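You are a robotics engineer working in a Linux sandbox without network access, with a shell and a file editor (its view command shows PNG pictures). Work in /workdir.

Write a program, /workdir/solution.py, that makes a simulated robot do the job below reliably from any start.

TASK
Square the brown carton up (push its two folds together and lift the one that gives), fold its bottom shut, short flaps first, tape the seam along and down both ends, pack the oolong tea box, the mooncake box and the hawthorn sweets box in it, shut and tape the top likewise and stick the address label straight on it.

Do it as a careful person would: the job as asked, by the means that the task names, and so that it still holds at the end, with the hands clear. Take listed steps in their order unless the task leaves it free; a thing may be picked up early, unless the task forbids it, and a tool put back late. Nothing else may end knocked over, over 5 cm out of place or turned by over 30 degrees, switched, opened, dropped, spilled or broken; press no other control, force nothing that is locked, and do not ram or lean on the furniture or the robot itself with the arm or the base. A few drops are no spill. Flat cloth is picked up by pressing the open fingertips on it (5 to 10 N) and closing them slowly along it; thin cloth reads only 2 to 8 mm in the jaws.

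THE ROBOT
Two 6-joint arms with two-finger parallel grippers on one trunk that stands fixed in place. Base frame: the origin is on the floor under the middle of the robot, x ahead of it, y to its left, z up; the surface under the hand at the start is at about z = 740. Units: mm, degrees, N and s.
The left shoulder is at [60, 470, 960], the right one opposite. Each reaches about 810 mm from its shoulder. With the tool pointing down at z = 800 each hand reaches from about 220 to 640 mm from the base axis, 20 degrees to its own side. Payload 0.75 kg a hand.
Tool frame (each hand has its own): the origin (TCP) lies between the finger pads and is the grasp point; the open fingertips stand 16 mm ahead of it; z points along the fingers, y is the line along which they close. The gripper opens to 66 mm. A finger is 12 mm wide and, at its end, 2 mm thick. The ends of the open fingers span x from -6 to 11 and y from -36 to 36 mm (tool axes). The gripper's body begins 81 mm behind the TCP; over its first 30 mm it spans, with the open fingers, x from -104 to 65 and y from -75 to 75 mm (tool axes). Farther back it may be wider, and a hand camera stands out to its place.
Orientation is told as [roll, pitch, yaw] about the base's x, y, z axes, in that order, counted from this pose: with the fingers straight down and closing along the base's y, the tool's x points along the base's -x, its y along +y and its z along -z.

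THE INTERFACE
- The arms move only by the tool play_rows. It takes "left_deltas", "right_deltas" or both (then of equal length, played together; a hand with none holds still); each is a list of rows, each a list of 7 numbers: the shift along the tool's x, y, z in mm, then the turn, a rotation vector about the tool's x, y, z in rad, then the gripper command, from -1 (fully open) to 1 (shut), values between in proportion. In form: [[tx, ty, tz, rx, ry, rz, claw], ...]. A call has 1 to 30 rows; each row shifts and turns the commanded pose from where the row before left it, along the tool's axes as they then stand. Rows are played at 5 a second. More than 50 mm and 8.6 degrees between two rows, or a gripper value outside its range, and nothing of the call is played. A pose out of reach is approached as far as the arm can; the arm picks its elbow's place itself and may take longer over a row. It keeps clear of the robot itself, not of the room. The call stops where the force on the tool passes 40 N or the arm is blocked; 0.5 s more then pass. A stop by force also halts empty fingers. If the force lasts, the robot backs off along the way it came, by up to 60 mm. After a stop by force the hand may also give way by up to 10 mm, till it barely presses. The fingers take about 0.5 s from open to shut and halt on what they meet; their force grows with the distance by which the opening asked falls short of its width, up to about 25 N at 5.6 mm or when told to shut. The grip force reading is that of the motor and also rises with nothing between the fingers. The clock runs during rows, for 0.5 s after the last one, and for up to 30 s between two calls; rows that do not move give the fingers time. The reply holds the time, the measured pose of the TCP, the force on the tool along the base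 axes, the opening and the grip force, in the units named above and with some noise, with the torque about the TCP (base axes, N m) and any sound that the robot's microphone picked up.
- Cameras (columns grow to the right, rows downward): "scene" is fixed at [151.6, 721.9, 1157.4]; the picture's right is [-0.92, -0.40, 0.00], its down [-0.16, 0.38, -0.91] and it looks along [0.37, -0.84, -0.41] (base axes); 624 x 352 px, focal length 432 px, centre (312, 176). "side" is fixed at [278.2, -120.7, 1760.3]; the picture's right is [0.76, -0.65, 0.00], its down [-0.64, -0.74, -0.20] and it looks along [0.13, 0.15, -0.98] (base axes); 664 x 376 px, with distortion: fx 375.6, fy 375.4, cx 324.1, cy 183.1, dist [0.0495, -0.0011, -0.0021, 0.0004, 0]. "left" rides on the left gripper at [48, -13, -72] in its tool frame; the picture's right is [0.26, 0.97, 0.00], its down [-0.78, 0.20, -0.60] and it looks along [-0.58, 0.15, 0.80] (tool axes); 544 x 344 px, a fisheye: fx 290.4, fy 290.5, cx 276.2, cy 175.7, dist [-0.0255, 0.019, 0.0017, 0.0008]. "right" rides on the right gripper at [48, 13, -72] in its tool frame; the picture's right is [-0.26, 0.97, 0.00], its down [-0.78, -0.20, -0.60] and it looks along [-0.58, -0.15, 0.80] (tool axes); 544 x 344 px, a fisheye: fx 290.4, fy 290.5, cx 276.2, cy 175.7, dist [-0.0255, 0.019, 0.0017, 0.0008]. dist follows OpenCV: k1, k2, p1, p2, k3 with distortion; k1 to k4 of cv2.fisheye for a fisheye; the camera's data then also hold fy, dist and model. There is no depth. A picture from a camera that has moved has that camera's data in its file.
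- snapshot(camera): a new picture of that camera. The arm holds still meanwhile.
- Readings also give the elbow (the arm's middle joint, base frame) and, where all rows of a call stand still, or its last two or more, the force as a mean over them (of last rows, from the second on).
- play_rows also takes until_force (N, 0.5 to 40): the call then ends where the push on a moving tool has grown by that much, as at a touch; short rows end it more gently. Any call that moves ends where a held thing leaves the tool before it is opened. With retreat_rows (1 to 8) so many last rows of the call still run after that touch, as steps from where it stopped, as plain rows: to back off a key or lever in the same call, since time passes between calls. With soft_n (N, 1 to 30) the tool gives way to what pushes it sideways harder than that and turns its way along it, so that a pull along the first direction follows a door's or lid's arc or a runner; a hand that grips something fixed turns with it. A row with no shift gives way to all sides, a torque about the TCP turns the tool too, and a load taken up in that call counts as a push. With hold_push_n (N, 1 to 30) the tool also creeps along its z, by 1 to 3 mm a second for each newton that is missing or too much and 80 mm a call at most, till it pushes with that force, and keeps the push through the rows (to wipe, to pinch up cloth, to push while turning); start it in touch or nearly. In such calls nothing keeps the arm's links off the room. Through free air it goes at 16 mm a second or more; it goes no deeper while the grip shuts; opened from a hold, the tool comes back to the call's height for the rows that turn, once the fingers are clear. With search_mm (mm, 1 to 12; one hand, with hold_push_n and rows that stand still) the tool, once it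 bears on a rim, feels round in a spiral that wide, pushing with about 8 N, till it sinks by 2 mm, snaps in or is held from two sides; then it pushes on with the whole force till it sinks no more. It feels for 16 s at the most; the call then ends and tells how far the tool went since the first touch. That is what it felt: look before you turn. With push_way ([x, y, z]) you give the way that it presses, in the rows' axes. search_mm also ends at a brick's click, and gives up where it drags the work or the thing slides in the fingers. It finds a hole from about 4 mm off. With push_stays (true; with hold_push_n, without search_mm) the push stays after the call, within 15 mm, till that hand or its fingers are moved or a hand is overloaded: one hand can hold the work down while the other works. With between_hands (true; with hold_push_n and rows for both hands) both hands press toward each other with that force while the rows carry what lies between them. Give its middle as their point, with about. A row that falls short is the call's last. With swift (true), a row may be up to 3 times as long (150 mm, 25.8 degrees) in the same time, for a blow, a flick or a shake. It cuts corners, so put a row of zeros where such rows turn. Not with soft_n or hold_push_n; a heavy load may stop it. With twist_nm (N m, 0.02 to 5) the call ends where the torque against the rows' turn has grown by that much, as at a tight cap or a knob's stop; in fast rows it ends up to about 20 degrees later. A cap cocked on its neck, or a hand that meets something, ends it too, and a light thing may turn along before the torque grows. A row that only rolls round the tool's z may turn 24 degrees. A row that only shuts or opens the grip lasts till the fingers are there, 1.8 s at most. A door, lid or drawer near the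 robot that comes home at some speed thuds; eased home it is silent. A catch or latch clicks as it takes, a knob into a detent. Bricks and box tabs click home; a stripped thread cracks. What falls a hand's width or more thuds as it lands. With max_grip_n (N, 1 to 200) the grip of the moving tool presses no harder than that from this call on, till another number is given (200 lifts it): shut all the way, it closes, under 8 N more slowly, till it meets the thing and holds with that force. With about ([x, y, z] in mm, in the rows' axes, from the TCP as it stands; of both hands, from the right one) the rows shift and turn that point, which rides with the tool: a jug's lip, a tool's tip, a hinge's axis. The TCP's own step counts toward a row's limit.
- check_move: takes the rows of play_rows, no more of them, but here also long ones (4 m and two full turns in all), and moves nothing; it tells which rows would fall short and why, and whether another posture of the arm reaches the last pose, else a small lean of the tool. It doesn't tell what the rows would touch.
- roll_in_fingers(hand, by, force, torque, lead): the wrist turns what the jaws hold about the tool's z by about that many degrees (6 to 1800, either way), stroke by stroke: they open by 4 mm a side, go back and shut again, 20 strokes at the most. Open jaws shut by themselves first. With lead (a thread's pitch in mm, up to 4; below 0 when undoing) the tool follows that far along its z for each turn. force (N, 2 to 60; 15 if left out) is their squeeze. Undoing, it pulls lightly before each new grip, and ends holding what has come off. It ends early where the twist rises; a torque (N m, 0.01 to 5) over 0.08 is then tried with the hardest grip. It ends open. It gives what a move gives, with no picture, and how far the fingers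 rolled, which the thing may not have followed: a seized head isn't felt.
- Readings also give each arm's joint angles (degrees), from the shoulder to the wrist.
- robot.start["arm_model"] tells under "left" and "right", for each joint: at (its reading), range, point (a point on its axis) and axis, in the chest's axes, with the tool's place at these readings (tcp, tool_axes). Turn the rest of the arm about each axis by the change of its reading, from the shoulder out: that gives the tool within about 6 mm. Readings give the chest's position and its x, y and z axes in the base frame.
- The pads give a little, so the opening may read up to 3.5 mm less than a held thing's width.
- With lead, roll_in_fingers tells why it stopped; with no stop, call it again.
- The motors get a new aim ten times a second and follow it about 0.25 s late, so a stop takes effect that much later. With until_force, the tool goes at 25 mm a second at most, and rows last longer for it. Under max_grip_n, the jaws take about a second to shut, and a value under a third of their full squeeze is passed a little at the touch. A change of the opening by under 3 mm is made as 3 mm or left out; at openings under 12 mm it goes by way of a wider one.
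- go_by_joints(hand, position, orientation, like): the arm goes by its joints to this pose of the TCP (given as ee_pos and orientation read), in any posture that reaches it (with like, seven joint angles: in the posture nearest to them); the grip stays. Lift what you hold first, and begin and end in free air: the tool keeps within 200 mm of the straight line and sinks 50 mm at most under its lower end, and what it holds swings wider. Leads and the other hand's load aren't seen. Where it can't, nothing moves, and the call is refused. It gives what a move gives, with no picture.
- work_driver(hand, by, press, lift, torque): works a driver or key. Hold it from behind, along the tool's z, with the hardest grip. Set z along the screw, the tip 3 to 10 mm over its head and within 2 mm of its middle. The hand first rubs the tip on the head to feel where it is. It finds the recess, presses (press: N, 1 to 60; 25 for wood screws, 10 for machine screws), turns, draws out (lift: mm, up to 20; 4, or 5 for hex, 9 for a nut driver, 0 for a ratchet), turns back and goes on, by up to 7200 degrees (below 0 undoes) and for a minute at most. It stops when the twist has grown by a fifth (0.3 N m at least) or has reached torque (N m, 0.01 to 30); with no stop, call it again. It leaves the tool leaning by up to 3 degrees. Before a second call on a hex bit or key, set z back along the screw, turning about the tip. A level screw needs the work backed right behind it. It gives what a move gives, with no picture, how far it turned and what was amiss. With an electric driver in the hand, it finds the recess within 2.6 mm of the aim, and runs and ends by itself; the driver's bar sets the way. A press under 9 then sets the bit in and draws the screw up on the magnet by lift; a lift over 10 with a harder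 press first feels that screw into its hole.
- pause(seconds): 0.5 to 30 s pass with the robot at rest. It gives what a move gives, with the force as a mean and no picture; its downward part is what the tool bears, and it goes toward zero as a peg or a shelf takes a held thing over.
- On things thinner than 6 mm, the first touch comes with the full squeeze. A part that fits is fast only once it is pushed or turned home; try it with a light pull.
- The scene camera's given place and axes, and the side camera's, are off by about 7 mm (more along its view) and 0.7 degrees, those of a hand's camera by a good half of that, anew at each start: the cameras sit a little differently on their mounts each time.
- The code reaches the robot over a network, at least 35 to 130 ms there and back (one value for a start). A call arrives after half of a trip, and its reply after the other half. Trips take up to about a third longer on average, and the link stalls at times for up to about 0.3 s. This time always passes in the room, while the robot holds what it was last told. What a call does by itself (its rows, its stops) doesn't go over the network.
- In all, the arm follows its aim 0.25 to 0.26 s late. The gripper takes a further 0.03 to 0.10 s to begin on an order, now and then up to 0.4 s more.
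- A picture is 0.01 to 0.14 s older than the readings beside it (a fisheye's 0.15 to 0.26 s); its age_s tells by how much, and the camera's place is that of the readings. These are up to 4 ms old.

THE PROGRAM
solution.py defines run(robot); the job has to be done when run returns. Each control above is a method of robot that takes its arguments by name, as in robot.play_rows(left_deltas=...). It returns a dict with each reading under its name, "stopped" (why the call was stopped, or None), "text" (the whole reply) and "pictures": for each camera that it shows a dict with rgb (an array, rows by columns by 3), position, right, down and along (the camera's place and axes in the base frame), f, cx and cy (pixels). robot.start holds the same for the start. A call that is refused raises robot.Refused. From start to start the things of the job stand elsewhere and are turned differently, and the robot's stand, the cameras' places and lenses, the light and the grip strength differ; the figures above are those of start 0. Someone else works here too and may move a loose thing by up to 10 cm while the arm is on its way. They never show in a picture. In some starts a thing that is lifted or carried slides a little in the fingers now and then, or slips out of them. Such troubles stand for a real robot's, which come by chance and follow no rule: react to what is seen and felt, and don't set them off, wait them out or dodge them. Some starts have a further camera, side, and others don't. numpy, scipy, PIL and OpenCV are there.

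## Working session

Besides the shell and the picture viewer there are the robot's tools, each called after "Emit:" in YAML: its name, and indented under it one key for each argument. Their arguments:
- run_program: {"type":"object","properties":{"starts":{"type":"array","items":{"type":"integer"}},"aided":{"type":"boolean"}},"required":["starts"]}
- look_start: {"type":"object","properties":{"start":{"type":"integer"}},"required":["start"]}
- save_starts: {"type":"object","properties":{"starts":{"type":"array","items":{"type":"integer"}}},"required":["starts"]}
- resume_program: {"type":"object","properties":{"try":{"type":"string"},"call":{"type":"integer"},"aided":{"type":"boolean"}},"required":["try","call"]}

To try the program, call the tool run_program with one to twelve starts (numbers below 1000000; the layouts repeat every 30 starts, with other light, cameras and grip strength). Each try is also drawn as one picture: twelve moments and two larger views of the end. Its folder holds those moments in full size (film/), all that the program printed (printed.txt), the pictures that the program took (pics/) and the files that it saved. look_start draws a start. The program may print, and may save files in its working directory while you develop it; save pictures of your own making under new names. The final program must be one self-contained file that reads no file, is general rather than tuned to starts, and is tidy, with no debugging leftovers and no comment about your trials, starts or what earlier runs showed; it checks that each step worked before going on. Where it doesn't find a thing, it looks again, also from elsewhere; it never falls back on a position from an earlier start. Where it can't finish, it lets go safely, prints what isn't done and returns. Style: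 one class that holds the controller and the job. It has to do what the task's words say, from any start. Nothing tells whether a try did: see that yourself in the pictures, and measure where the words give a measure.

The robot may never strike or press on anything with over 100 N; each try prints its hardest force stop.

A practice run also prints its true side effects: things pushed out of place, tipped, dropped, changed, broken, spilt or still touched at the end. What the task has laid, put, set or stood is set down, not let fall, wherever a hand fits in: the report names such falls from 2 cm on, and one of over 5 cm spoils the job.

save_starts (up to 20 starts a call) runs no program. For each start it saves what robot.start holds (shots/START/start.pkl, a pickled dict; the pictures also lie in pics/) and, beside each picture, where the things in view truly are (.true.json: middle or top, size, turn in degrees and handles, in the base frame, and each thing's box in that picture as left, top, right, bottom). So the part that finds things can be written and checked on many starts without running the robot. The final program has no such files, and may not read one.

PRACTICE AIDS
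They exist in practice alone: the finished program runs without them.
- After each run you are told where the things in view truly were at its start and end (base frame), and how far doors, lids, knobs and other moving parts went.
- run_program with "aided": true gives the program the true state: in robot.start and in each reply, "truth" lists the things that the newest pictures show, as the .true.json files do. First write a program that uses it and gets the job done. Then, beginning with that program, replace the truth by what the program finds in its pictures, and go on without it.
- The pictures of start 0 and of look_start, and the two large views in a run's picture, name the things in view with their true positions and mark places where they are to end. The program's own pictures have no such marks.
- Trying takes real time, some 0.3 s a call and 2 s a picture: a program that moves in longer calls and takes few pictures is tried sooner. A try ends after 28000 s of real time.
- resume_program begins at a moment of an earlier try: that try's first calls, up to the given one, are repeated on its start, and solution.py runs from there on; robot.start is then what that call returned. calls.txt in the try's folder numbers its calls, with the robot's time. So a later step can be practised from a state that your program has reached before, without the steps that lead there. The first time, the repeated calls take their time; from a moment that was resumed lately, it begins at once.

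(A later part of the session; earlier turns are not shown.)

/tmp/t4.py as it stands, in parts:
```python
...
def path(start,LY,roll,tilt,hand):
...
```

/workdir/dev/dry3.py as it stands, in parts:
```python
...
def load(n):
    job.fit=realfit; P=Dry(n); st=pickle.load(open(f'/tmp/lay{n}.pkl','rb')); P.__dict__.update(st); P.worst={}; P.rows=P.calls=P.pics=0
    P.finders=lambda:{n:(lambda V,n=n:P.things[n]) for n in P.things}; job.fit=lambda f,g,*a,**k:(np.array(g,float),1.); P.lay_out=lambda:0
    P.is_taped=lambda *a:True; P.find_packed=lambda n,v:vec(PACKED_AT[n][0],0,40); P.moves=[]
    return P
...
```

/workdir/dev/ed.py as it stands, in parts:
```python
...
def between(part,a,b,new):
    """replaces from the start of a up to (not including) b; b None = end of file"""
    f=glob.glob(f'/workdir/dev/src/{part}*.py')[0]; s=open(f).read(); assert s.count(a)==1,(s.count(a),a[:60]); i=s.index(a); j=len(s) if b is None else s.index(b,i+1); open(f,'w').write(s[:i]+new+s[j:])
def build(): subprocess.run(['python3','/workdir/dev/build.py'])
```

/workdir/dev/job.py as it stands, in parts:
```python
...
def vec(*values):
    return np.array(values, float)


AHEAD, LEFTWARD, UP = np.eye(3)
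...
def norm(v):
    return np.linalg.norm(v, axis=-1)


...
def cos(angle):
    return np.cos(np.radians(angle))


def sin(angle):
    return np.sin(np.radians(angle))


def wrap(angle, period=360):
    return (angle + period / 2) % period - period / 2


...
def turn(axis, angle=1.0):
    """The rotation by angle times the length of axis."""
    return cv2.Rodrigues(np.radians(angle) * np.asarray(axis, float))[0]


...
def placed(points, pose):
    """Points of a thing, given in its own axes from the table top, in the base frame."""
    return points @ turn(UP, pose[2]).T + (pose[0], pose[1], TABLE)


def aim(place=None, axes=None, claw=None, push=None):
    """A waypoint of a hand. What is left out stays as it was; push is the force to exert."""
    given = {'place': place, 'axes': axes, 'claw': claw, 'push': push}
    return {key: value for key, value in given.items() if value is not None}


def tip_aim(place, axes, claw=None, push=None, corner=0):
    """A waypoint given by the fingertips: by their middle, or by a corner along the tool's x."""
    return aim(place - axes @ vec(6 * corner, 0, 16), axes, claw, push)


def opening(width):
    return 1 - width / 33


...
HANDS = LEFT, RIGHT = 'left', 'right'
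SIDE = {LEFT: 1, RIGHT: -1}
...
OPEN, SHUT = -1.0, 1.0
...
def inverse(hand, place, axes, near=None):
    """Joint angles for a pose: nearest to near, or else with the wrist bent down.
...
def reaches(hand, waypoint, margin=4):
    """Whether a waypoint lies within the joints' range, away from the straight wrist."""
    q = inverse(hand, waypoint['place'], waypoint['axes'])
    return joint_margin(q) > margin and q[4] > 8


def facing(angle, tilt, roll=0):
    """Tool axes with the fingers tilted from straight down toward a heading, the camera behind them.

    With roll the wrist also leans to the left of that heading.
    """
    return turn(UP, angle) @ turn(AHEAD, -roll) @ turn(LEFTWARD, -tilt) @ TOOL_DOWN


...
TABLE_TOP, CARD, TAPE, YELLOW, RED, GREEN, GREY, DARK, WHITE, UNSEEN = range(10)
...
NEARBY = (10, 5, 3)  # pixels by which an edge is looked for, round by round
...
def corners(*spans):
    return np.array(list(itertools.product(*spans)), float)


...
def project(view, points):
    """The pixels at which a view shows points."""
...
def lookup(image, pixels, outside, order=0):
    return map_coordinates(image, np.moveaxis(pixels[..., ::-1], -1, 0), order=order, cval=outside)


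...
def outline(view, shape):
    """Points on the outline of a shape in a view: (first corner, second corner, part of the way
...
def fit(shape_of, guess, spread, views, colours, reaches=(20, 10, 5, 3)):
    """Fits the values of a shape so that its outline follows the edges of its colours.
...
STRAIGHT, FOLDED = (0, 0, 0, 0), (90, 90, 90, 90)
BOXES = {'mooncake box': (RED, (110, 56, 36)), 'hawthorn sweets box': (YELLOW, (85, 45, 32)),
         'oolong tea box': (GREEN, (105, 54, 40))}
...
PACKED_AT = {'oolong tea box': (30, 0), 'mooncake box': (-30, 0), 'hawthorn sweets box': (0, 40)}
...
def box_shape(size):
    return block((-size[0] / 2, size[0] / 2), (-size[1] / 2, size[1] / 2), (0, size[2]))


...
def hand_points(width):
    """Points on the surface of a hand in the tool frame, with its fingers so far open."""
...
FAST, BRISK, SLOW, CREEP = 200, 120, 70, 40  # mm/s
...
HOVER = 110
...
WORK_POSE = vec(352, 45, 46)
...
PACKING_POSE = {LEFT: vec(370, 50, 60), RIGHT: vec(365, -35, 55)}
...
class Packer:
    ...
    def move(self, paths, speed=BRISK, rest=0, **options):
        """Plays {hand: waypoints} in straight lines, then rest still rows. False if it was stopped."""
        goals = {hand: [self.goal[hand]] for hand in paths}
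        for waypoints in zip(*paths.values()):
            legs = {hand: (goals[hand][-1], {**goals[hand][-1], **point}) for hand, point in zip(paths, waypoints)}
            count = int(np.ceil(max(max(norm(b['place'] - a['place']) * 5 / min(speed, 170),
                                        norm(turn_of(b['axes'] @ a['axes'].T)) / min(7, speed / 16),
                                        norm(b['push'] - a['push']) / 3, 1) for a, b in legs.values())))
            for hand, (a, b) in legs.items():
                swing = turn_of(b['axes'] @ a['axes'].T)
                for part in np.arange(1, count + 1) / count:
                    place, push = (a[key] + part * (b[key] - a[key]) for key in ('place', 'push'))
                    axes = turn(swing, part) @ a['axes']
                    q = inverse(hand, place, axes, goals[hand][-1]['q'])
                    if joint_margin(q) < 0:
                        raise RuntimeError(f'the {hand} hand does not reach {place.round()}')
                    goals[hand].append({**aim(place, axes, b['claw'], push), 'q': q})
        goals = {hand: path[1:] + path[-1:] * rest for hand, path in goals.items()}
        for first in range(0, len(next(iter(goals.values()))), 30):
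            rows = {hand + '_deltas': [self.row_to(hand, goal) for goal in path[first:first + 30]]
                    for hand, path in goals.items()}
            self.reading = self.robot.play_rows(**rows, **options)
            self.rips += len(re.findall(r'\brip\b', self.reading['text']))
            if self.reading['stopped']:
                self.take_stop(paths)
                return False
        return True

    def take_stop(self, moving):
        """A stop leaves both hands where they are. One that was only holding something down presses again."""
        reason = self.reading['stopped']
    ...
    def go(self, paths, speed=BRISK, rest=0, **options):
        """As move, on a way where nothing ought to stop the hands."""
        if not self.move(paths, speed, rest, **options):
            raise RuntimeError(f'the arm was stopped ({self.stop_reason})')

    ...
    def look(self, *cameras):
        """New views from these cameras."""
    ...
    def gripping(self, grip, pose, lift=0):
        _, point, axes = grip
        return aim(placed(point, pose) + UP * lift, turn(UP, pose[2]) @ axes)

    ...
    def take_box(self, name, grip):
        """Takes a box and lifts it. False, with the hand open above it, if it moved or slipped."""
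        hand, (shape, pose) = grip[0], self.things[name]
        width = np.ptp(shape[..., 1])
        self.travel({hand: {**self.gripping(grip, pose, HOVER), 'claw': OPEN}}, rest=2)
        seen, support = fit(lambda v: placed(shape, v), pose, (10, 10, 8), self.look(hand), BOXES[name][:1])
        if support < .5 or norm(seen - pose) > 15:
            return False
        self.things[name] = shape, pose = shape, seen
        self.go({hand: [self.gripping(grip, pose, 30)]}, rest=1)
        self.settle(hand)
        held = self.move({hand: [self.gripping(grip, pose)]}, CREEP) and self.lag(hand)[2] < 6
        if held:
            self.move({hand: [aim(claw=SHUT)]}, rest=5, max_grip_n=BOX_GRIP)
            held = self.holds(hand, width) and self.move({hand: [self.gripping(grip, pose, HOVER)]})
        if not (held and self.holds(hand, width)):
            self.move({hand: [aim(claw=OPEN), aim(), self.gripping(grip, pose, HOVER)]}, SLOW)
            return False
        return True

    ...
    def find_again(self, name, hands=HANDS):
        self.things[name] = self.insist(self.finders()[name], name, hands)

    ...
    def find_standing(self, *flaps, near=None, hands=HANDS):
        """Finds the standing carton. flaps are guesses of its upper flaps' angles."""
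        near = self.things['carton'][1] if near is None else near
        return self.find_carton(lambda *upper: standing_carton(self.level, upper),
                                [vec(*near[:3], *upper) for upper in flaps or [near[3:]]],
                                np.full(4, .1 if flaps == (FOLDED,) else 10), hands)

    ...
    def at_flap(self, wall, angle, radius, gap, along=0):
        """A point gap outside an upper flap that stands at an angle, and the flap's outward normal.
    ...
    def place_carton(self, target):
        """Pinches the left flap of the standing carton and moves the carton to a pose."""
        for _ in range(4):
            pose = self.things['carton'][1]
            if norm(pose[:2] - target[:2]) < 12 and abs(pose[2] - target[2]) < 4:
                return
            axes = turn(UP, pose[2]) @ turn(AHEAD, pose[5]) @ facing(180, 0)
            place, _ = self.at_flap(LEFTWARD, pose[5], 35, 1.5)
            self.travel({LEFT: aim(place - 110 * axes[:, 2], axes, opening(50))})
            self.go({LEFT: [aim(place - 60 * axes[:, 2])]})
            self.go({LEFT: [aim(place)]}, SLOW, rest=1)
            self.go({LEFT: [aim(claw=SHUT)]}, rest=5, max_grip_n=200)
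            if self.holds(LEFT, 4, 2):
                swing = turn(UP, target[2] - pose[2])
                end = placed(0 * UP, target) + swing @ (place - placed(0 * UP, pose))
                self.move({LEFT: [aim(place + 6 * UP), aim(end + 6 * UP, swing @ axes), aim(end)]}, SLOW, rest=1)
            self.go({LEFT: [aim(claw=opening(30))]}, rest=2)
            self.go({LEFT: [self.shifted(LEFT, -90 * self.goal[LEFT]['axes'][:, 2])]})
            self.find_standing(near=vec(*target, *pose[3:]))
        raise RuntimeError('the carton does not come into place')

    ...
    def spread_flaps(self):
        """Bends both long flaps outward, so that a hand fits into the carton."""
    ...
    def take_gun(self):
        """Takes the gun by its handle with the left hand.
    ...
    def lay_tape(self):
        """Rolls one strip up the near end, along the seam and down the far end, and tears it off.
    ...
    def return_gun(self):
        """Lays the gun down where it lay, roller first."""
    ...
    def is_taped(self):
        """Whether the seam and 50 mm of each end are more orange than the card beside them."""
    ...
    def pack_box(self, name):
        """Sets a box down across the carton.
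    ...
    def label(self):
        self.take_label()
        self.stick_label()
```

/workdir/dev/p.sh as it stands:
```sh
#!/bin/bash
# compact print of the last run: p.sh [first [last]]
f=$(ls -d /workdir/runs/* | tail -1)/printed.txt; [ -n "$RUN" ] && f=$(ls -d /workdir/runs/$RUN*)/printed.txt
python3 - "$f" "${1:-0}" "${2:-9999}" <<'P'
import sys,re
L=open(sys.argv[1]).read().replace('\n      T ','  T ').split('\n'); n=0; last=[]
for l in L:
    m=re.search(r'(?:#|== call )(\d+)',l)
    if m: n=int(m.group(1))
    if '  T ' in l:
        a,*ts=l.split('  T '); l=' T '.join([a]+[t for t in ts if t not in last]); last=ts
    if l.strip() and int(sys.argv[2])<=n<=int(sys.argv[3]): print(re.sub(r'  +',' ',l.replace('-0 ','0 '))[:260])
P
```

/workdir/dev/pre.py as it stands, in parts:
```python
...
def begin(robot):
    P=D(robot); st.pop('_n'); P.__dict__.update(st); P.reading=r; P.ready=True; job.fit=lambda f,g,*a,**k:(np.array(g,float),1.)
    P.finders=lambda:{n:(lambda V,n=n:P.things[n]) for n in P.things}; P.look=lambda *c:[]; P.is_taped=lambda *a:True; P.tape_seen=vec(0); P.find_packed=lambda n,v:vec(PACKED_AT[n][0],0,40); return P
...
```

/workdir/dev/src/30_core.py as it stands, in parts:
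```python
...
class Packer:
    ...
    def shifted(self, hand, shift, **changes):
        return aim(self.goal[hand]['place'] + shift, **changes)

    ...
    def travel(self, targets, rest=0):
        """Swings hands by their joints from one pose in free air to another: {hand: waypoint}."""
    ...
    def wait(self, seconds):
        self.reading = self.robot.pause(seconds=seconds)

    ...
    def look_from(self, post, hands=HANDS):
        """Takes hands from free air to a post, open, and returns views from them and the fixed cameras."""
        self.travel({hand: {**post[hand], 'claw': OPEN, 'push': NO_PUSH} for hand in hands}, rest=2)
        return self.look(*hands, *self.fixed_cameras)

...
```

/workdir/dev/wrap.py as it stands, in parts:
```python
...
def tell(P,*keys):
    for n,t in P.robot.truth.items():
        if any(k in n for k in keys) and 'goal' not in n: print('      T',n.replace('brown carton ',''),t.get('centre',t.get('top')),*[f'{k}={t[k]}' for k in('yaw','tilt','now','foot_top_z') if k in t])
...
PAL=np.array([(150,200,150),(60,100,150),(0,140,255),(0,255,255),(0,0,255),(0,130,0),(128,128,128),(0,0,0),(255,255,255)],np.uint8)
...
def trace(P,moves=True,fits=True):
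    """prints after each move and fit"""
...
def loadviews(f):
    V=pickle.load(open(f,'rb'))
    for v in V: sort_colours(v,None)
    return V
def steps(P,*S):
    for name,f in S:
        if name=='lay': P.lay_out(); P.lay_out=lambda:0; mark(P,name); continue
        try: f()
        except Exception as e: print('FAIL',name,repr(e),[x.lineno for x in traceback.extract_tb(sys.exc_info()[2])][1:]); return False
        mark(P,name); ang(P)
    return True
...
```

View /workdir/v/s.png

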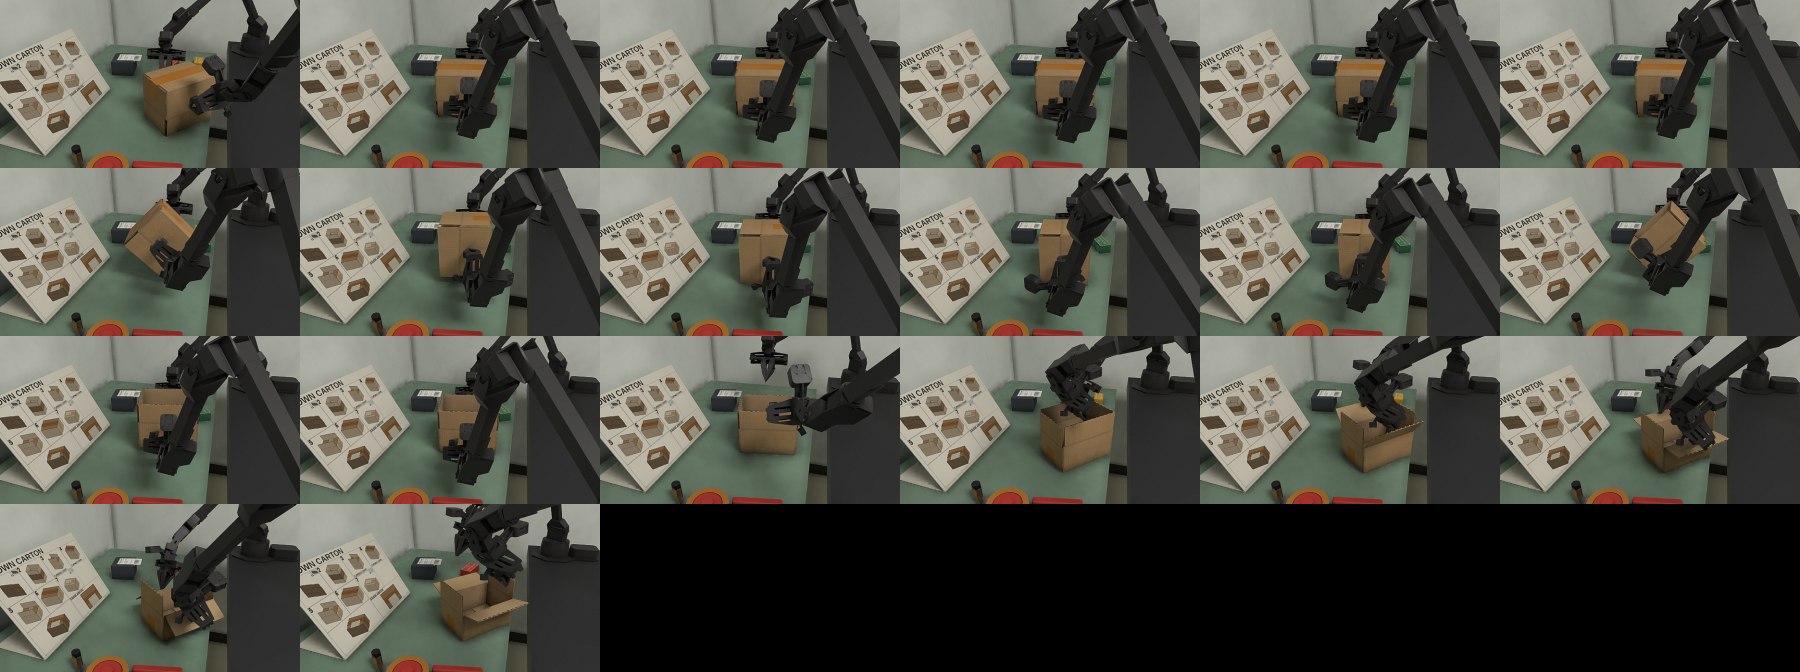

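```bash
cd /workdir; cat > /tmp/e.py <<'E'
import sys; sys.path.insert(0,'dev'); from ed import *
between('50','    def spread_flaps(self):',None,'''    def spread_flaps(self):
        """Bends both long flaps outward, so that a hand fits into the carton."""
        def finger(hand, angle, radius=52, gap=0, force=0):
            gap += np.interp(angle, (-20, 0), (4, 9))
            place, normal = self.at_flap(SIDE[hand] * LEFTWARD, angle, radius, -gap)
            axes = facing(self.things['carton'][1][2] + 90 + 90 * SIDE[hand], 32, np.interp(angle, (-100, -40), (-18, 0)))
            return tip_aim(place, axes, SHUT, force * normal)

        for bend in (-106, -118, -130):
            self.place_carton(WORK_POSE)
            self.travel({hand: finger(hand, 0, 130, 10) for hand in HANDS})
            self.go({hand: [finger(hand, 0, gap=10)] for hand in HANDS}, SLOW)
            self.go({hand: [finger(hand, 0), *(finger(hand, angle, force=9) for angle in np.linspace(-12, bend, 9))]
                     for hand in HANDS}, SLOW, rest=1)
            self.wait(4)
            self.go({hand: [finger(hand, -95), finger(hand, -70), finger(hand, -45), finger(hand, -35, 130)]
                     for hand in HANDS})
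            pose = self.find_standing((-60, 0, -60, 0), (-35, 0, -35, 0))
            if max(pose[3], pose[5]) < -50:
                return
        raise RuntimeError('the long flaps do not stay open')

''')
build()
E
python3 /tmp/e.py
cat > solution.py <<'E'
import sys; sys.path.insert(0,'/workdir/dev')
from wrap import *
def run(robot):
    P=begin(robot); trace(P,('pack_box','release','take_box'),True); P.extra=lambda:0
    def pk(n):
        P.pack_box(n); tell(P,n); print(P.packed)
    steps(P,('spread',P.spread_flaps),*[(n,lambda n=n:pk(n)) for n in PACKED_AT])
    print('\n'*3000)
E
python3 dev/pre.py 284
```

```text
dry ok
```

Emit:
resume_program:
  try: "076_start7"
  call: 284
  aided: true

```text
start 7: the program ran to its end; ended at 492 s after 31 calls; force stops 0; side effects: none; picture: runs/077_start7/film.png
truly, at the start (base frame, mm): brown carton middle [420.0, 109.0, 742.0], turned -88.0 degrees; oolong tea box middle [336.0, -268.0, 760.0], turned 60.0 degrees; brown carton inside top [375.0, 107.0, 813.0], turned -88.0 degrees; mooncake box middle [459.0, -354.0, 758.0], turned 76.0 degrees; hawthorn sweets box middle [320.0, -436.0, 756.0], turned -87.0 degrees; address label middle [651.0, -282.0, 815.0], turned -79.0 degrees; brown carton left bottom flap middle [336.0, 135.0, 748.0], turned to 0.0 degrees (shut 90.0, open 0.0); brown carton front bottom flap middle [334.0, 105.0, 742.0], turned to 0.0 degrees (shut 90.0, open 0.0); brown carton left wall middle [419.0, 139.0, 748.0], turned to 2.0 degrees (shut 90.0, open 0.0); brown carton back bottom flap middle [339.0, -35.0, 751.0], turned to 0.0 degrees (shut 90.0, open 0.0); brown carton back wall middle [426.0, -31.0, 751.0], turned to 178.0 degrees (shut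 90.0, open 0.0); brown carton right bottom flap middle [345.0, -65.0, 744.0], turned to -0.0 degrees (shut 90.0, open 0.0); brown carton left top flap middle [501.0, 142.0, 748.0], turned to 0.0 degrees (shut 90.0, open 0.0); brown carton front top flap middle [506.0, 112.0, 742.0], turned to 0.0 degrees (shut 90.0, open 0.0); brown carton right wall middle [427.0, -62.0, 744.0], turned to 2.0 degrees (shut 90.0, open 0.0); brown carton back top flap middle [512.0, -28.0, 751.0], turned to 0.0 degrees (shut 90.0, open 0.0)
truly, at the end (base frame, mm): brown carton middle [311.0, 11.0, 792.0], turned 55.0 degrees; oolong tea box middle [294.0, -269.0, 760.0], turned 119.0 degrees; brown carton inside top [369.0, -30.0, 748.0], turned 55.0 degrees; mooncake box middle [459.0, -354.0, 758.0], turned 76.0 degrees; hawthorn sweets box middle [320.0, -436.0, 756.0], turned -87.0 degrees; address label middle [651.0, -282.0, 815.0], turned -79.0 degrees; brown carton left top flap middle [312.0, -112.0, 875.0], turned to 0.0 degrees (shut 90.0, open 0.0); brown carton left wall middle [312.0, -112.0, 792.0], turned to 88.6 degrees (shut 90.0, open 0.0); brown carton left bottom flap middle [332.0, -82.0, 746.0], turned to 89.9 degrees (shut 90.0, open 0.0); brown carton back top flap middle [457.0, -86.0, 858.0], turned to -65.8 degrees (shut 90.0, open 0.0); brown carton back wall middle [430.0, -68.0, 792.0], turned to 91.4 degrees (shut 90.0, open 0.0); brown carton back bottom flap middle [401.0, -48.0, 742.0], turned to 90.3 degrees (shut 90.0, open 0.0); brown carton right top flap middle [428.0, 55.0, 875.0], turned to 0.1 degrees (shut 90.0, open 0.0); brown carton front top flap middle [284.0, 30.0, 859.0], turned to -63.0 degrees (shut 90.0, open 0.0); brown carton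 front bottom flap middle [340.0, -9.0, 742.0], turned to 90.3 degrees (shut 90.0, open 0.0); brown carton right bottom flap middle [409.0, 26.0, 746.0], turned to 89.9 degrees (shut 90.0, open 0.0)
truly, parts that move: brown carton left bottom flap turns from 90 (shut) to 0 (open) degrees: 0 at the start, 0 to 90.8 on the way, 89.9 at the end; brown carton front bottom flap turns from 90 (shut) to 0 (open) degrees: 0 at the start, 0 to 90.4 on the way, 90.3 at the end; brown carton left wall turns from 90 (shut) to 0 (open) degrees: 2 at the start, 2 to 88.6 on the way, 88.6 at the end; brown carton back bottom flap turns from 90 (shut) to 0 (open) degrees: 0 at the start, 0 to 90.4 on the way, 90.3 at the end; brown carton back wall turns from 90 (shut) to 0 (open) degrees: 178 at the start, 91.4 to 178 on the way, 91.4 at the end; brown carton right bottom flap turns from 90 (shut) to 0 (open) degrees: -0 at the start, -0 to 91 on the way, 89.9 at the end; brown carton left top flap turns from 90 (shut) to 0 (open) degrees: 0 at the start, 0 to 0 on the way, 0 at the end; brown carton front top flap turns from 90 (shut) to 0 (open) degrees: 0 at the start, -109.6 to 1.5 on the way, -63 at the end
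```

```bash
cd /workdir; dev/p.sh
```

```text
 fit find_carton [354.3 48.8 46.2 -67.5 -0.1 -65.1 1. ] 0.88
== call 295 t=462 spread T 302 99 792 y46 t90 kb=90 kt=-65 fb=90 ft=-63 lb=90 lw=88 rb=90
 fit find_box [ 293. -270.9 118.3] 0.91
 !!#303 ["left hand out of reach, approached as far as the arm can: row 3 (row 3: the arm would meet the robot's body; short by 12.0 mm and 0.0 degrees)"]
 fit find_carton [370.2 -29.8 55.3 -67.1 0.6 -66.3 -0.4] 0.88
 #314 take_box:906 r 290 -270 887 lag -3 1 0 F 1 0 2 w 65.9
 fit take_box [ 290.6 -280.4 118.7] 0.43
FAIL oolong tea box RuntimeError('the oolong tea box is not in the hand') [7, 6, 1570]
```

```bash
cd /workdir; cat runs/077_start7/calls.txt | tail -22 | cut -c1-110; ls runs/077_start7; python3 - <<'E'
import sys; sys.path.insert(0,'dev')
from wrap import *
V=loadviews(sorted(glob.glob('runs/077_start7/views*.pkl'))[-1])
sh=box_shape((105,54,40))
v=V[0]; im=np.hstack([v['rgb'][...,::-1],PAL[v['colour']]]).copy()
for p,c in (((294,-269,119),(255,0,255)),((290.6,-280.4,118.7),(255,255,0))):
    for u in outline(v,placed(sh,p))[1]: cv2.circle(im,tuple(np.int32(u)),1,c,-1)
cv2.imwrite('v/s.png',im)
E
```

```text
294 461.1 s snapshot
295 462.4 s pause
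296 465.8 s play_rows
297 465.9 s snapshot
298 466.0 s snapshot
299 466.2 s snapshot
300 466.3 s snapshot
301 472.4 s play_rows
302 473.6 s play_rows
303 474.8 s play_rows
304 476.9 s play_rows
305 479.5 s play_rows
306 481.3 s play_rows
307 482.6 s play_rows
308 483.6 s go_by_joints
309 488.4 s play_rows
310 488.5 s snapshot
311 488.6 s snapshot
312 488.7 s snapshot
313 489.1 s snapshot
314 491.5 s play_rows
315 491.5 s snapshot
calls.txt
film
film.png
pics
printed.txt
solution.py
views294.pkl
views300.pkl
views313.pkl
views315.pkl
```

View /workdir/v/s.png

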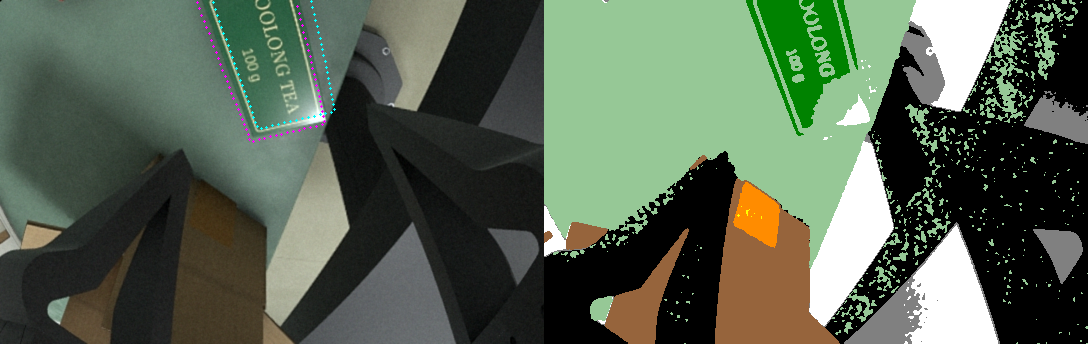

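```bash
cd /workdir; cat > /tmp/e.py <<'E'
import sys; sys.path.insert(0,'dev'); from ed import *
rep('40','''        self.travel({hand: {**self.gripping(grip, pose, HOVER), 'claw': OPEN}}, rest=2)
        seen, support = fit(lambda v: placed(shape, v), pose, (10, 10, 8), self.look(hand), BOXES[name][:1])
        if support < .5 or norm(seen - pose) > 15:
            return False
        self.things[name] = shape, pose = shape, seen
''','''        above = self.gripping(grip, pose, HOVER)
        behind = aim(above['place'] + 35 * above['axes'][:, 0], above['axes'])
        self.travel({hand: {**(behind if reaches(hand, behind) else above), 'claw': OPEN}}, rest=2)
        views = self.look(hand)
        seen, support = fit(lambda v: placed(shape, v), pose, (6, 6, 6), views, BOXES[name][:1], (14, *NEARBY))
        if support > .6:
            self.things[name] = shape, pose = shape, seen
        top = placed(corners(np.linspace(-.45, .45, 9), np.linspace(-.45, .45, 5), (1,)) * np.ptp(shape, axis=(0, 1)), pose)
        if np.mean(lookup(views[0]['colour'], project(views[0], top), UNSEEN) == BOXES[name][0]) < .5:
            return False
''')
rep('30','''            if self.reading['stopped']:
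                self.take_stop(paths)
                return False
        return True
''','''            if self.reading['stopped']:
                self.take_stop(paths)
                return False
            if 'out of reach' in self.reading['text']:
                self.adrift.update(paths)
        return True
''')
build()
E
python3 /tmp/e.py; python3 - <<'E'
import sys; sys.path.insert(0,'/workdir/dev')
from job import *
np.set_printoptions(precision=0,suppress=True)
for c in (WORK_POSE,PACKING_POSE[RIGHT],PACKING_POSE[LEFT]):
  for a in (-50,-63,-75):
    R=turn(UP,c[2]); axes=R@turn(AHEAD,a)@facing(180,0); p=placed(vec(0,70-35*sin(a),105+35*cos(a)),c)
    print(c,a,[(round(np.maximum(X[:,0]-192,X[:,2]-835).min()),inverse(LEFT,p-b*axes[:,2],axes)) for b in (0,60,110) for X in [p-b*axes[:,2]+hand_points(50)@axes.T]])
E
```

```text
[352.  45.  46.] -50 [(27, array([  66.,   10.,  137., -129.,   22.,   56.])), (46, array([  70.,   -4.,  144., -108.,   21.,   36.])), (72, array([ 75., -16., 147., -83.,  23.,  13.]))]
[352.  45.  46.] -63 [(-4, array([  68.,   16.,  143., -148.,   44.,   78.])), (23, array([  75.,    4.,  152., -139.,   44.,   73.])), (45, array([  83.,   -7.,  159., -125.,   43.,   64.]))]
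[352.  45.  46.] -75 [(-22, array([  70.,   26.,  145., -152.,   67.,   86.])), (-17, array([  78.,   20.,  156., -145.,   72.,   88.])), (-4, array([  89.,   15.,  163., -134.,   74.,   89.]))]
[365. -35.  55.] -50 [(27, array([ 75.,  22., 114., -89.,  29.,  27.])), (46, array([ 79.,  12., 121., -80.,  33.,  21.])), (72, array([ 84.,   4., 125., -72.,  38.,  15.]))]
[365. -35.  55.] -63 [(-4, array([  78.,   26.,  120., -116.,   42.,   56.])), (23, array([  84.,   18.,  128., -109.,   45.,   54.])), (45, array([  91.,   10.,  134., -101.,   49.,   50.]))]
[365. -35.  55.] -75 [(-24, array([  80.,   33.,  122., -127.,   58.,   70.])), (-17, array([  87.,   27.,  131., -121.,   63.,   71.])), (-4, array([  95.,   22.,  137., -113.,   66.,   70.]))]
[370.  50.  60.] -50 [(27, array([ 72.,  14., 129., -98.,  31.,  39.])), (46, array([ 79.,   3., 135., -84.,  35.,  29.])), (72, array([ 85.,  -6., 137., -73.,  41.,  20.]))]
[370.  50.  60.] -63 [(-4, array([  76.,   20.,  134., -119.,   47.,   65.])), (23, array([  85.,   11.,  142., -108.,   50.,   60.])), (45, array([ 94.,   3., 146., -97.,  54.,  54.]))]
[370.  50.  60.] -75 [(-24, array([  79.,   29.,  136., -127.,   65.,   77.])), (-17, array([  89.,   23.,  143., -117.,   68.,   77.])), (-4, array([ 100.,   18.,  148., -106.,   71.,   76.]))]
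```

```bash
cd /workdir; cat > /tmp/e.py <<'E'
import sys; sys.path.insert(0,'dev'); from ed import *
rep('50','''            axes = turn(UP, pose[2]) @ turn(AHEAD, pose[5]) @ facing(180, 0)
            place, _ = self.at_flap(LEFTWARD, pose[5], 35, 1.5)
            self.travel({LEFT: aim(place - 110 * axes[:, 2], axes, opening(50))})
''','''            angle = pose[5] + np.clip(-45 - pose[5], 0, 17)
            axes = turn(UP, pose[2]) @ turn(AHEAD, angle) @ facing(180, 0)
            place, _ = self.at_flap(LEFTWARD, angle, 35, 1.5)
            self.travel({LEFT: aim(place - 110 * axes[:, 2], axes, OPEN)})
''')
rep('50',"self.go({LEFT: [aim(claw=opening(30))]}, rest=2)\n            self.go({LEFT: [self.shifted(LEFT, -90","self.go({LEFT: [aim(claw=opening(50))]}, rest=2)\n            self.go({LEFT: [self.shifted(LEFT, -90")
rep('50','"""Pinches the left flap of the standing carton and moves the carton to a pose."""','''"""Pinches the left flap of the standing carton and moves the carton to a pose.

        A flap that is spread wide is lifted by the closing fingers, which keeps the hand off the shelf.
        """''')
build()
E
python3 /tmp/e.py
cat > solution.py <<'E'
import sys; sys.path.insert(0,'/workdir/dev')
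from wrap import *
def run(robot):
    P=begin(robot); trace(P,('pack_box','release','take_box'),True); P.extra=lambda:0
    def pk(n):
        P.pack_box(n); tell(P,n); print(P.packed)
    steps(P,*[(n,lambda n=n:pk(n)) for n in PACKED_AT])
    print('\n'*3000)
E
python3 dev/pre.py 295 2>&1 | tail -3
```

```text
FAIL oolong tea box IndexError('list index out of range') [7, 6, 1580, 916]
```

Emit:
resume_program:
  try: "077_start7"
  call: 295
  aided: true

```text
start 7: the program ran to its end; ended at 489 s after 19 calls; force stops 0; side effects: none; picture: runs/078_start7/film.png
truly, at the start (base frame, mm): brown carton middle [420.0, 109.0, 742.0], turned -88.0 degrees; oolong tea box middle [336.0, -268.0, 760.0], turned 60.0 degrees; brown carton inside top [375.0, 107.0, 813.0], turned -88.0 degrees; mooncake box middle [459.0, -354.0, 758.0], turned 76.0 degrees; hawthorn sweets box middle [320.0, -436.0, 756.0], turned -87.0 degrees; address label middle [651.0, -282.0, 815.0], turned -79.0 degrees; brown carton left bottom flap middle [336.0, 135.0, 748.0], turned to 0.0 degrees (shut 90.0, open 0.0); brown carton front bottom flap middle [334.0, 105.0, 742.0], turned to 0.0 degrees (shut 90.0, open 0.0); brown carton left wall middle [419.0, 139.0, 748.0], turned to 2.0 degrees (shut 90.0, open 0.0); brown carton back bottom flap middle [339.0, -35.0, 751.0], turned to 0.0 degrees (shut 90.0, open 0.0); brown carton back wall middle [426.0, -31.0, 751.0], turned to 178.0 degrees (shut 90.0, open 0.0); brown carton right bottom flap middle [345.0, -65.0, 744.0], turned to -0.0 degrees (shut 90.0, open 0.0); brown carton left top flap middle [501.0, 142.0, 748.0], turned to 0.0 degrees (shut 90.0, open 0.0); brown carton front top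 flap middle [506.0, 112.0, 742.0], turned to 0.0 degrees (shut 90.0, open 0.0); brown carton right wall middle [427.0, -62.0, 744.0], turned to 2.0 degrees (shut 90.0, open 0.0); brown carton back top flap middle [512.0, -28.0, 751.0], turned to 0.0 degrees (shut 90.0, open 0.0)
truly, at the end (base frame, mm): brown carton middle [306.0, 6.0, 792.0], turned 55.0 degrees; oolong tea box middle [294.0, -269.0, 760.0], turned 119.0 degrees; brown carton inside top [365.0, -36.0, 748.0], turned 55.0 degrees; mooncake box middle [459.0, -354.0, 758.0], turned 76.0 degrees; hawthorn sweets box middle [320.0, -436.0, 756.0], turned -87.0 degrees; address label middle [651.0, -282.0, 815.0], turned -79.0 degrees; brown carton left top flap middle [308.0, -118.0, 875.0], turned to 0.0 degrees (shut 90.0, open 0.0); brown carton left wall middle [308.0, -118.0, 792.0], turned to 88.6 degrees (shut 90.0, open 0.0); brown carton left bottom flap middle [328.0, -88.0, 746.0], turned to 89.9 degrees (shut 90.0, open 0.0); brown carton back top flap middle [453.0, -93.0, 858.0], turned to -65.8 degrees (shut 90.0, open 0.0); brown carton back wall middle [426.0, -74.0, 792.0], turned to 91.4 degrees (shut 90.0, open 0.0); brown carton right top flap middle [425.0, 49.0, 875.0], turned to 0.1 degrees (shut 90.0, open 0.0); brown carton back bottom flap middle [397.0, -54.0, 742.0], turned to 90.3 degrees (shut 90.0, open 0.0); brown carton front top flap middle [284.0, 21.0, 866.0], turned to -50.0 degrees (shut 90.0, open 0.0); brown carton front bottom flap middle [336.0, -15.0, 742.0], turned to 90.3 degrees (shut 90.0, open 0.0); red tape gun middle [435.0, 357.0, 769.0], turned 11.0 degrees
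truly, parts that move: brown carton left bottom flap turns from 90 (shut) to 0 (open) degrees: 0 at the start, 0 to 90 on the way, 89.9 at the end; brown carton front bottom flap turns from 90 (shut) to 0 (open) degrees: 0 at the start, 0 to 90.3 on the way, 90.3 at the end; brown carton left wall turns from 90 (shut) to 0 (open) degrees: 2 at the start, 2 to 88.6 on the way, 88.6 at the end; brown carton back bottom flap turns from 90 (shut) to 0 (open) degrees: 0 at the start, 0 to 90.3 on the way, 90.3 at the end; brown carton back wall turns from 90 (shut) to 0 (open) degrees: 178 at the start, 91.4 to 178 on the way, 91.4 at the end; brown carton right bottom flap turns from 90 (shut) to 0 (open) degrees: -0 at the start, -0 to 90 on the way, 89.9 at the end; brown carton left top flap turns from 90 (shut) to 0 (open) degrees: 0 at the start, 0 to 0 on the way, 0 at the end; brown carton front top flap turns from 90 (shut) to 0 (open) degrees: 0 at the start, -109.6 to 0 on the way, -50 at the end
```

```bash
cd /workdir; dev/p.sh
```

```text
 fit find_box [ 292.8 -271. 118.4] 0.89
 fit find_carton [366.2 -35.8 55.2 -67.1 0.5 -53.5 -0.4] 0.89
 #313 take_box:910 r 306 -301 885 lag -4 1 0 F 1 0 2 w 65.9
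 fit take_box [ 289.5 -265.6 118.6] 0.51
FAIL oolong tea box RuntimeError('the oolong tea box is not in the hand') [7, 6, 1581]
```

```bash
cd /workdir; python3 - <<'E'
import sys; sys.path.insert(0,'dev')
from wrap import *
V=loadviews(sorted(glob.glob('runs/078_start7/views*.pkl'))[-1]); V0=pickle.load(open(sorted(glob.glob('runs/078_start7/views*.pkl'))[-1],'rb'))
sh=box_shape((105,54,40))
v=V[0]; im=np.hstack([v['rgb'][...,::-1],PAL[V0[0]['colour']]]).copy()
for p,c in (((294,-269,119),(255,0,255)),((289.5,-265.6,118.6),(255,255,0))):
    for u in outline(v,placed(sh,p))[1]: cv2.circle(im,tuple(np.int32(u)),1,c,-1)
cv2.imwrite('v/s.png',im)
E
```

```text
(no output)
```

View /workdir/v/s.png

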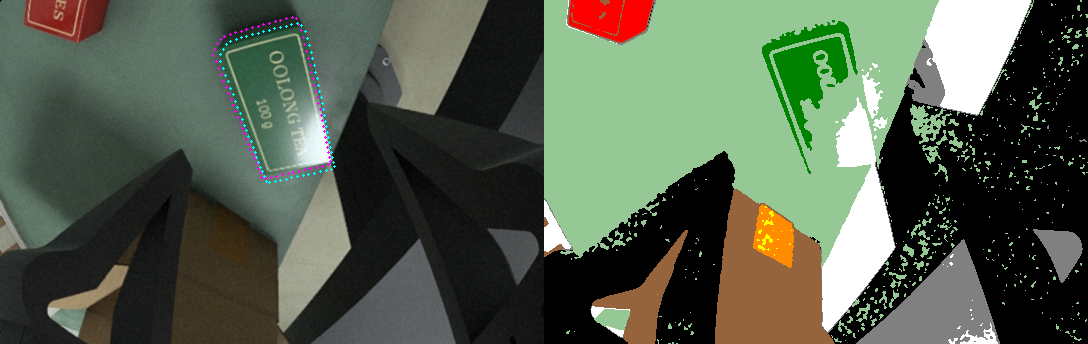

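```bash
cd /workdir; cat > /tmp/e.py <<'E'
import sys; sys.path.insert(0,'dev'); from ed import *
between('40',"        views = self.look(hand)\n        seen, support = fit(lambda v: placed(shape, v), pose, (6","        self.go({hand: [self.gripping(grip, pose, 30)]}, rest=1)",'''        seen, support = fit(lambda v: placed(shape, v), pose, (6, 6, 6), self.look(hand), BOXES[name][:1], NEARBY)
        if support > .65:
            pose = seen
        else:
            self.find_again(name)
            change = self.things[name][1] - pose
            if norm(change[:2]) + abs(wrap(change[2], 180)) > 10:
                return False
            self.travel({hand: above})
        self.things[name] = shape, pose
''')
build()
E
python3 /tmp/e.py; python3 dev/pre.py 295 2>&1 | tail -3
```

```text
dry ok
```

Emit:
resume_program:
  try: "077_start7"
  call: 295
  aided: true

```text
start 7: the program ran to its end; ended at 630 s after 125 calls; force stops 0; side effects: none; picture: runs/079_start7/film.png
truly, at the start (base frame, mm): brown carton middle [420.0, 109.0, 742.0], turned -88.0 degrees; oolong tea box middle [336.0, -268.0, 760.0], turned 60.0 degrees; brown carton inside top [375.0, 107.0, 813.0], turned -88.0 degrees; mooncake box middle [459.0, -354.0, 758.0], turned 76.0 degrees; hawthorn sweets box middle [320.0, -436.0, 756.0], turned -87.0 degrees; address label middle [651.0, -282.0, 815.0], turned -79.0 degrees; brown carton left bottom flap middle [336.0, 135.0, 748.0], turned to 0.0 degrees (shut 90.0, open 0.0); brown carton front bottom flap middle [334.0, 105.0, 742.0], turned to 0.0 degrees (shut 90.0, open 0.0); brown carton left wall middle [419.0, 139.0, 748.0], turned to 2.0 degrees (shut 90.0, open 0.0); brown carton back bottom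 flap middle [339.0, -35.0, 751.0], turned to 0.0 degrees (shut 90.0, open 0.0); brown carton back wall middle [426.0, -31.0, 751.0], turned to 178.0 degrees (shut 90.0, open 0.0); brown carton right bottom flap middle [345.0, -65.0, 744.0], turned to -0.0 degrees (shut 90.0, open 0.0); brown carton left top flap middle [501.0, 142.0, 748.0], turned to 0.0 degrees (shut 90.0, open 0.0); brown carton front top flap middle [506.0, 112.0, 742.0], turned to 0.0 degrees (shut 90.0, open 0.0); brown carton right wall middle [427.0, -62.0, 744.0], turned to 2.0 degrees (shut 90.0, open 0.0); brown carton back top flap middle [512.0, -28.0, 751.0], turned to 0.0 degrees (shut 90.0, open 0.0)
truly, at the end (base frame, mm): brown carton middle [308.0, 9.0, 792.0], turned 55.0 degrees; oolong tea box middle [386.0, -3.0, 768.0], turned 145.0 degrees; mooncake box middle [343.0, -63.0, 765.0], turned 145.0 degrees; hawthorn sweets box middle [358.0, -34.0, 801.0], turned -34.0 degrees; address label middle [651.0, -282.0, 815.0], turned -79.0 degrees; brown carton left top flap middle [309.0, -115.0, 875.0], turned to -0.5 degrees (shut 90.0, open 0.0); brown carton back top flap middle [454.0, -90.0, 858.0], turned to -65.7 degrees (shut 90.0, open 0.0); brown carton right top flap middle [427.0, 52.0, 875.0], turned to 0.1 degrees (shut 90.0, open 0.0); brown carton front top flap middle [286.0, 25.0, 866.0], turned to -50.0 degrees (shut 90.0, open 0.0); brown carton left wall middle [309.0, -114.0, 792.0], turned to 88.6 degrees (shut 90.0, open 0.0); brown carton back wall middle [428.0, -71.0, 792.0], turned to 91.4 degrees (shut 90.0, open 0.0); red tape gun middle [435.0, 357.0, 769.0], turned 11.0 degrees; brown carton right wall middle [427.0, 52.0, 792.0], turned to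 88.6 degrees (shut 90.0, open 0.0); brown carton left bottom flap middle [329.0, -85.0, 746.0], turned to 89.9 degrees (shut 90.0, open 0.0); brown carton back bottom flap middle [399.0, -51.0, 742.0], turned to 90.2 degrees (shut 90.0, open 0.0); brown carton front bottom flap middle [338.0, -12.0, 742.0], turned to 90.2 degrees (shut 90.0, open 0.0)
truly, parts that move: brown carton left bottom flap turns from 90 (shut) to 0 (open) degrees: 0 at the start, 0 to 90 on the way, 89.9 at the end; brown carton front bottom flap turns from 90 (shut) to 0 (open) degrees: 0 at the start, 0 to 90.3 on the way, 90.2 at the end; brown carton left wall turns from 90 (shut) to 0 (open) degrees: 2 at the start, 2 to 88.6 on the way, 88.6 at the end; brown carton back bottom flap turns from 90 (shut) to 0 (open) degrees: 0 at the start, 0 to 90.3 on the way, 90.2 at the end; brown carton back wall turns from 90 (shut) to 0 (open) degrees: 178 at the start, 91.4 to 178 on the way, 91.4 at the end; brown carton right bottom flap turns from 90 (shut) to 0 (open) degrees: -0 at the start, -0 to 90 on the way, 89.9 at the end; brown carton left top flap turns from 90 (shut) to 0 (open) degrees: 0 at the start, -0.5 to 0 on the way, -0.5 at the end; brown carton front top flap turns from 90 (shut) to 0 (open) degrees: 0 at the start, -63 to 0 on the way, -50 at the end
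```

```bash
cd /workdir; dev/p.sh
```

```text
 fit find_box [ 292.7 -270.9 118.3] 0.89
 fit find_carton [366.1 -35.4 54.8 -67.6 0.5 -53.4 0. ] 0.88
 #313 take_box:910 r 306 -300 885 lag -3 2 0 F 1 0 2 w 65.9
 fit take_box [ 289.9 -265.9 118.6] 0.41
 fit find_box [ 292.7 -270.8 118.6] 0.89
 #320 take_box:919 r 293 -270 890 lag 0 1 3 F 1 0 2 w 65.9
 #321 take_box:921 r 293 -272 810 lag 0 -1 2 F 2 0 3 w 65.9
 #322 take_box:922 r 293 -272 806 lag 0 -1 -1 F -1 -2 1 w 65.9
 #323 take_box:922 r 293 -271 808 lag 0 0 0 F -1 1 -4 w 65.9
 #324 take_box:923 r 293 -270 777 lag 0 1 0 F 0 1 3 w 65.9
 #325 take_box:925 r 294 -271 776 lag 1 0 -1 F 1 0 4 w 53.4
 #326 take_box:926 r 292 -272 886 lag -1 -1 -1 F 0 -1 -5 w 53.4
 #329 pack_box:1585 r 381 -8 884 lag 0 1 3 F 2 2 0 w 53.4
 #330 pack_box:1586 r 382 -11 879 lag 1 -1 -2 F 0 0 0 w 53.4
 #331 pack_box:1586 r 380 -10 881 lag -1 -1 0 F -4 -6 -2 w 53.4
 #332 pack_box:1586 r 383 -8 883 lag 2 1 2 F -3 -3 -2 w 53.4
 #333 pack_box:1587 r 383 -9 792 lag 2 0 4 F 1 2 0 w 53.4
 #334 release:937 r 382 -12 790 lag 1 -3 -2 F 2 3 -2 w 53.4
 #335 release:937 r 382 -11 789 lag 1 -2 -1 F 2 2 0 w 53.4
 #336 release:937 r 382 -11 788 lag 1 -2 0 F 0 -2 0 w 53.4
 #337 release:938 r 382 -11 788 lag 1 -2 0 F 0 0 2 w 62.4
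 #338 release:939 r 383 -10 818 lag 2 -1 -6 F 0 -1 -3 w 62.4
 #339 release:940 r 382 -9 970 lag 1 0 -3 F 0 -1 -4 w 62.4
 fit find_carton [365.9 -35.2 54.7 -67.4 0.7 -53.3 0. ] 0.90 T oolong tea box [385.0, -5.0, 767.0] yaw=145.0 tilt=0 foot_top_z=[747.0, 787.0]
{'oolong tea box': array([30.1, -2.1, 46. ])}
== call 350 t=538 oolong tea box T 307 6 792 y55 t90 kb=90 kt=-65 fb=90 ft=-50 lb=89 lw=88 rb=89
 fit find_box [ 456. -356.5 75.7] 0.92
 #356 take_box:910 r 449 -391 884 lag 1 0 3 F 1 0 2 w 65.9
 fit take_box [ 457.1 -356.5 75.8] 0.69
 #358 take_box:921 r 459 -356 806 lag 2 0 3 F -2 -1 1 w 65.9
 #359 take_box:922 r 457 -358 803 lag 0 -1 0 F 2 0 2 w 65.9
 #360 take_box:923 r 455 -356 773 lag -2 1 -1 F 1 1 1 w 65.9
 #361 take_box:925 r 456 -356 772 lag -1 0 -1 F 1 0 4 w 55.4
 #362 take_box:926 r 456 -357 876 lag -1 0 -7 F 0 0 -5 w 55.4
 #365 pack_box:1585 r 344 -56 879 lag -2 2 2 F 1 1 0 w 55.4
 #366 pack_box:1586 r 348 -60 876 lag 2 -2 -1 F 1 1 0 w 55.4
 #367 pack_box:1586 r 346 -57 877 lag -1 1 0 F -5 -6 -2 w 55.4
 #368 pack_box:1586 r 347 -58 874 lag 1 0 -3 F 3 5 -2 w 55.4
 #369 pack_box:1587 r 347 -60 787 lag 1 -2 3 F 2 0 2 w 55.4
 #370 release:937 r 346 -60 787 lag 0 -3 0 F 1 2 0 w 55.4
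 #371 release:938 r 345 -62 787 lag -1 -4 0 F 0 0 0 w 64.3
 #372 release:939 r 347 -60 819 lag 0 -2 -3 F 0 0 -3 w 64.3
 #373 release:940 r 348 -61 970 lag 2 -3 -1 F -1 0 -2 w 64.3
 fit find_carton [367.9 -32.4 54.9 -67.7 0.5 -53.1 -0.6] 0.90 T mooncake box [343.0, -63.0, 765.0] yaw=145.0 tilt=0 foot_top_z=[747.0, 783.0]
{'oolong tea box': array([30.1, -2.1, 46. ]), 'mooncake box': array([-38.1, -0.9, 42. ])}
== call 384 t=583 mooncake box T 308 9 792 y55 t90 kb=90 kt=-65 fb=90 ft=-50 lb=89 lw=88 rb=89
 fit find_box [ 317.8 -436.6 93.3] 0.92
 #390 take_box:910 r 316 -471 875 lag -4 0 -2 F 2 0 1 w 64.3
 fit take_box [ 318.3 -438.1 93. ] 0.66
 #392 take_box:921 r 316 -437 800 lag -2 1 1 F 0 0 2 w 64.3
 #393 take_box:922 r 318 -439 798 lag 0 -1 -1 F -3 1 2 w 64.3
 #394 take_box:923 r 319 -438 770 lag 0 0 1 F 1 1 2 w 64.3
 #395 take_box:925 r 318 -439 769 lag 0 -1 0 F 2 0 4 w 44.5
 #396 take_box:926 r 318 -440 879 lag 0 -2 0 F 0 1 -4 w 44.5
 #399 pack_box:1585 r 361 -31 916 lag -2 3 3 F 0 2 2 w 44.5
 #400 pack_box:1586 r 364 -36 911 lag 1 -2 -2 F -1 0 0 w 44.5
 #401 pack_box:1586 r 363 -35 914 lag 0 -1 1 F -5 -7 -2 w 44.5
 #402 pack_box:1586 r 363 -33 911 lag 0 1 -2 F 5 7 0 w 44.5
 #403 pack_box:1587 r 363 -32 820 lag 0 2 0 F 0 1 2 w 44.5
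 #404 release:937 r 361 -34 817 lag -3 0 -4 F 1 2 1 w 44.5
 #405 release:937 r 361 -33 815 lag -2 0 -1 F 1 0 5 w 44.5
 #406 release:937 r 361 -33 815 lag -2 1 0 F 0 -1 7 w 44.5
 #407 release:938 r 361 -33 815 lag -2 0 0 F -1 -2 0 w 53.4
 #408 release:939 r 362 -34 844 lag -1 0 -7 F 1 -1 -3 w 53.4
 #409 release:940 r 361 -33 952 lag -2 1 -8 F -1 -1 -2 w 53.4
 fit find_carton [367.9 -32.5 54.9 -67.4 0.5 -53.2 0. ] 0.89 T hawthorn sweets box [358.0, -34.0, 801.0] yaw=-34.0 tilt=4 foot_top_z=[783.0, 818.0]
{'oolong tea box': array([30.1, -2.1, 46. ]), 'mooncake box': array([-38.1, -0.9, 42. ]), 'hawthorn sweets box': array([ 0.8, 14.1, 78. ])}
== call 420 t=630 hawthorn sweets box T 308 9 792 y55 t90 kb=90 kt=-65 fb=90 ft=-50 lb=89 lw=88 rb=89
```

```bash
cd /workdir; cat > solution.py <<'E'
import sys; sys.path.insert(0,'/workdir/dev')
from wrap import *
def run(robot):
    P=begin(robot); trace(P,('fold_long_flaps','lay_tape','take_label','stick_label'),True); P.extra=lambda:0
    def rest():
        P.take_gun(); P.lay_tape(); P.return_gun(); P.find_standing(FOLDED); print(P.is_taped(),P.tape_seen*10)
    def lab():
        P.label(); P.look_from(REST); tell(P,'label')
    steps(P,('shut',P.shut_flaps),('tape',rest),('label',lab))
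    print('\n'*3000)
E
python3 dev/pre.py 420 2>&1 | tail -3
```

```text
dry ok
```

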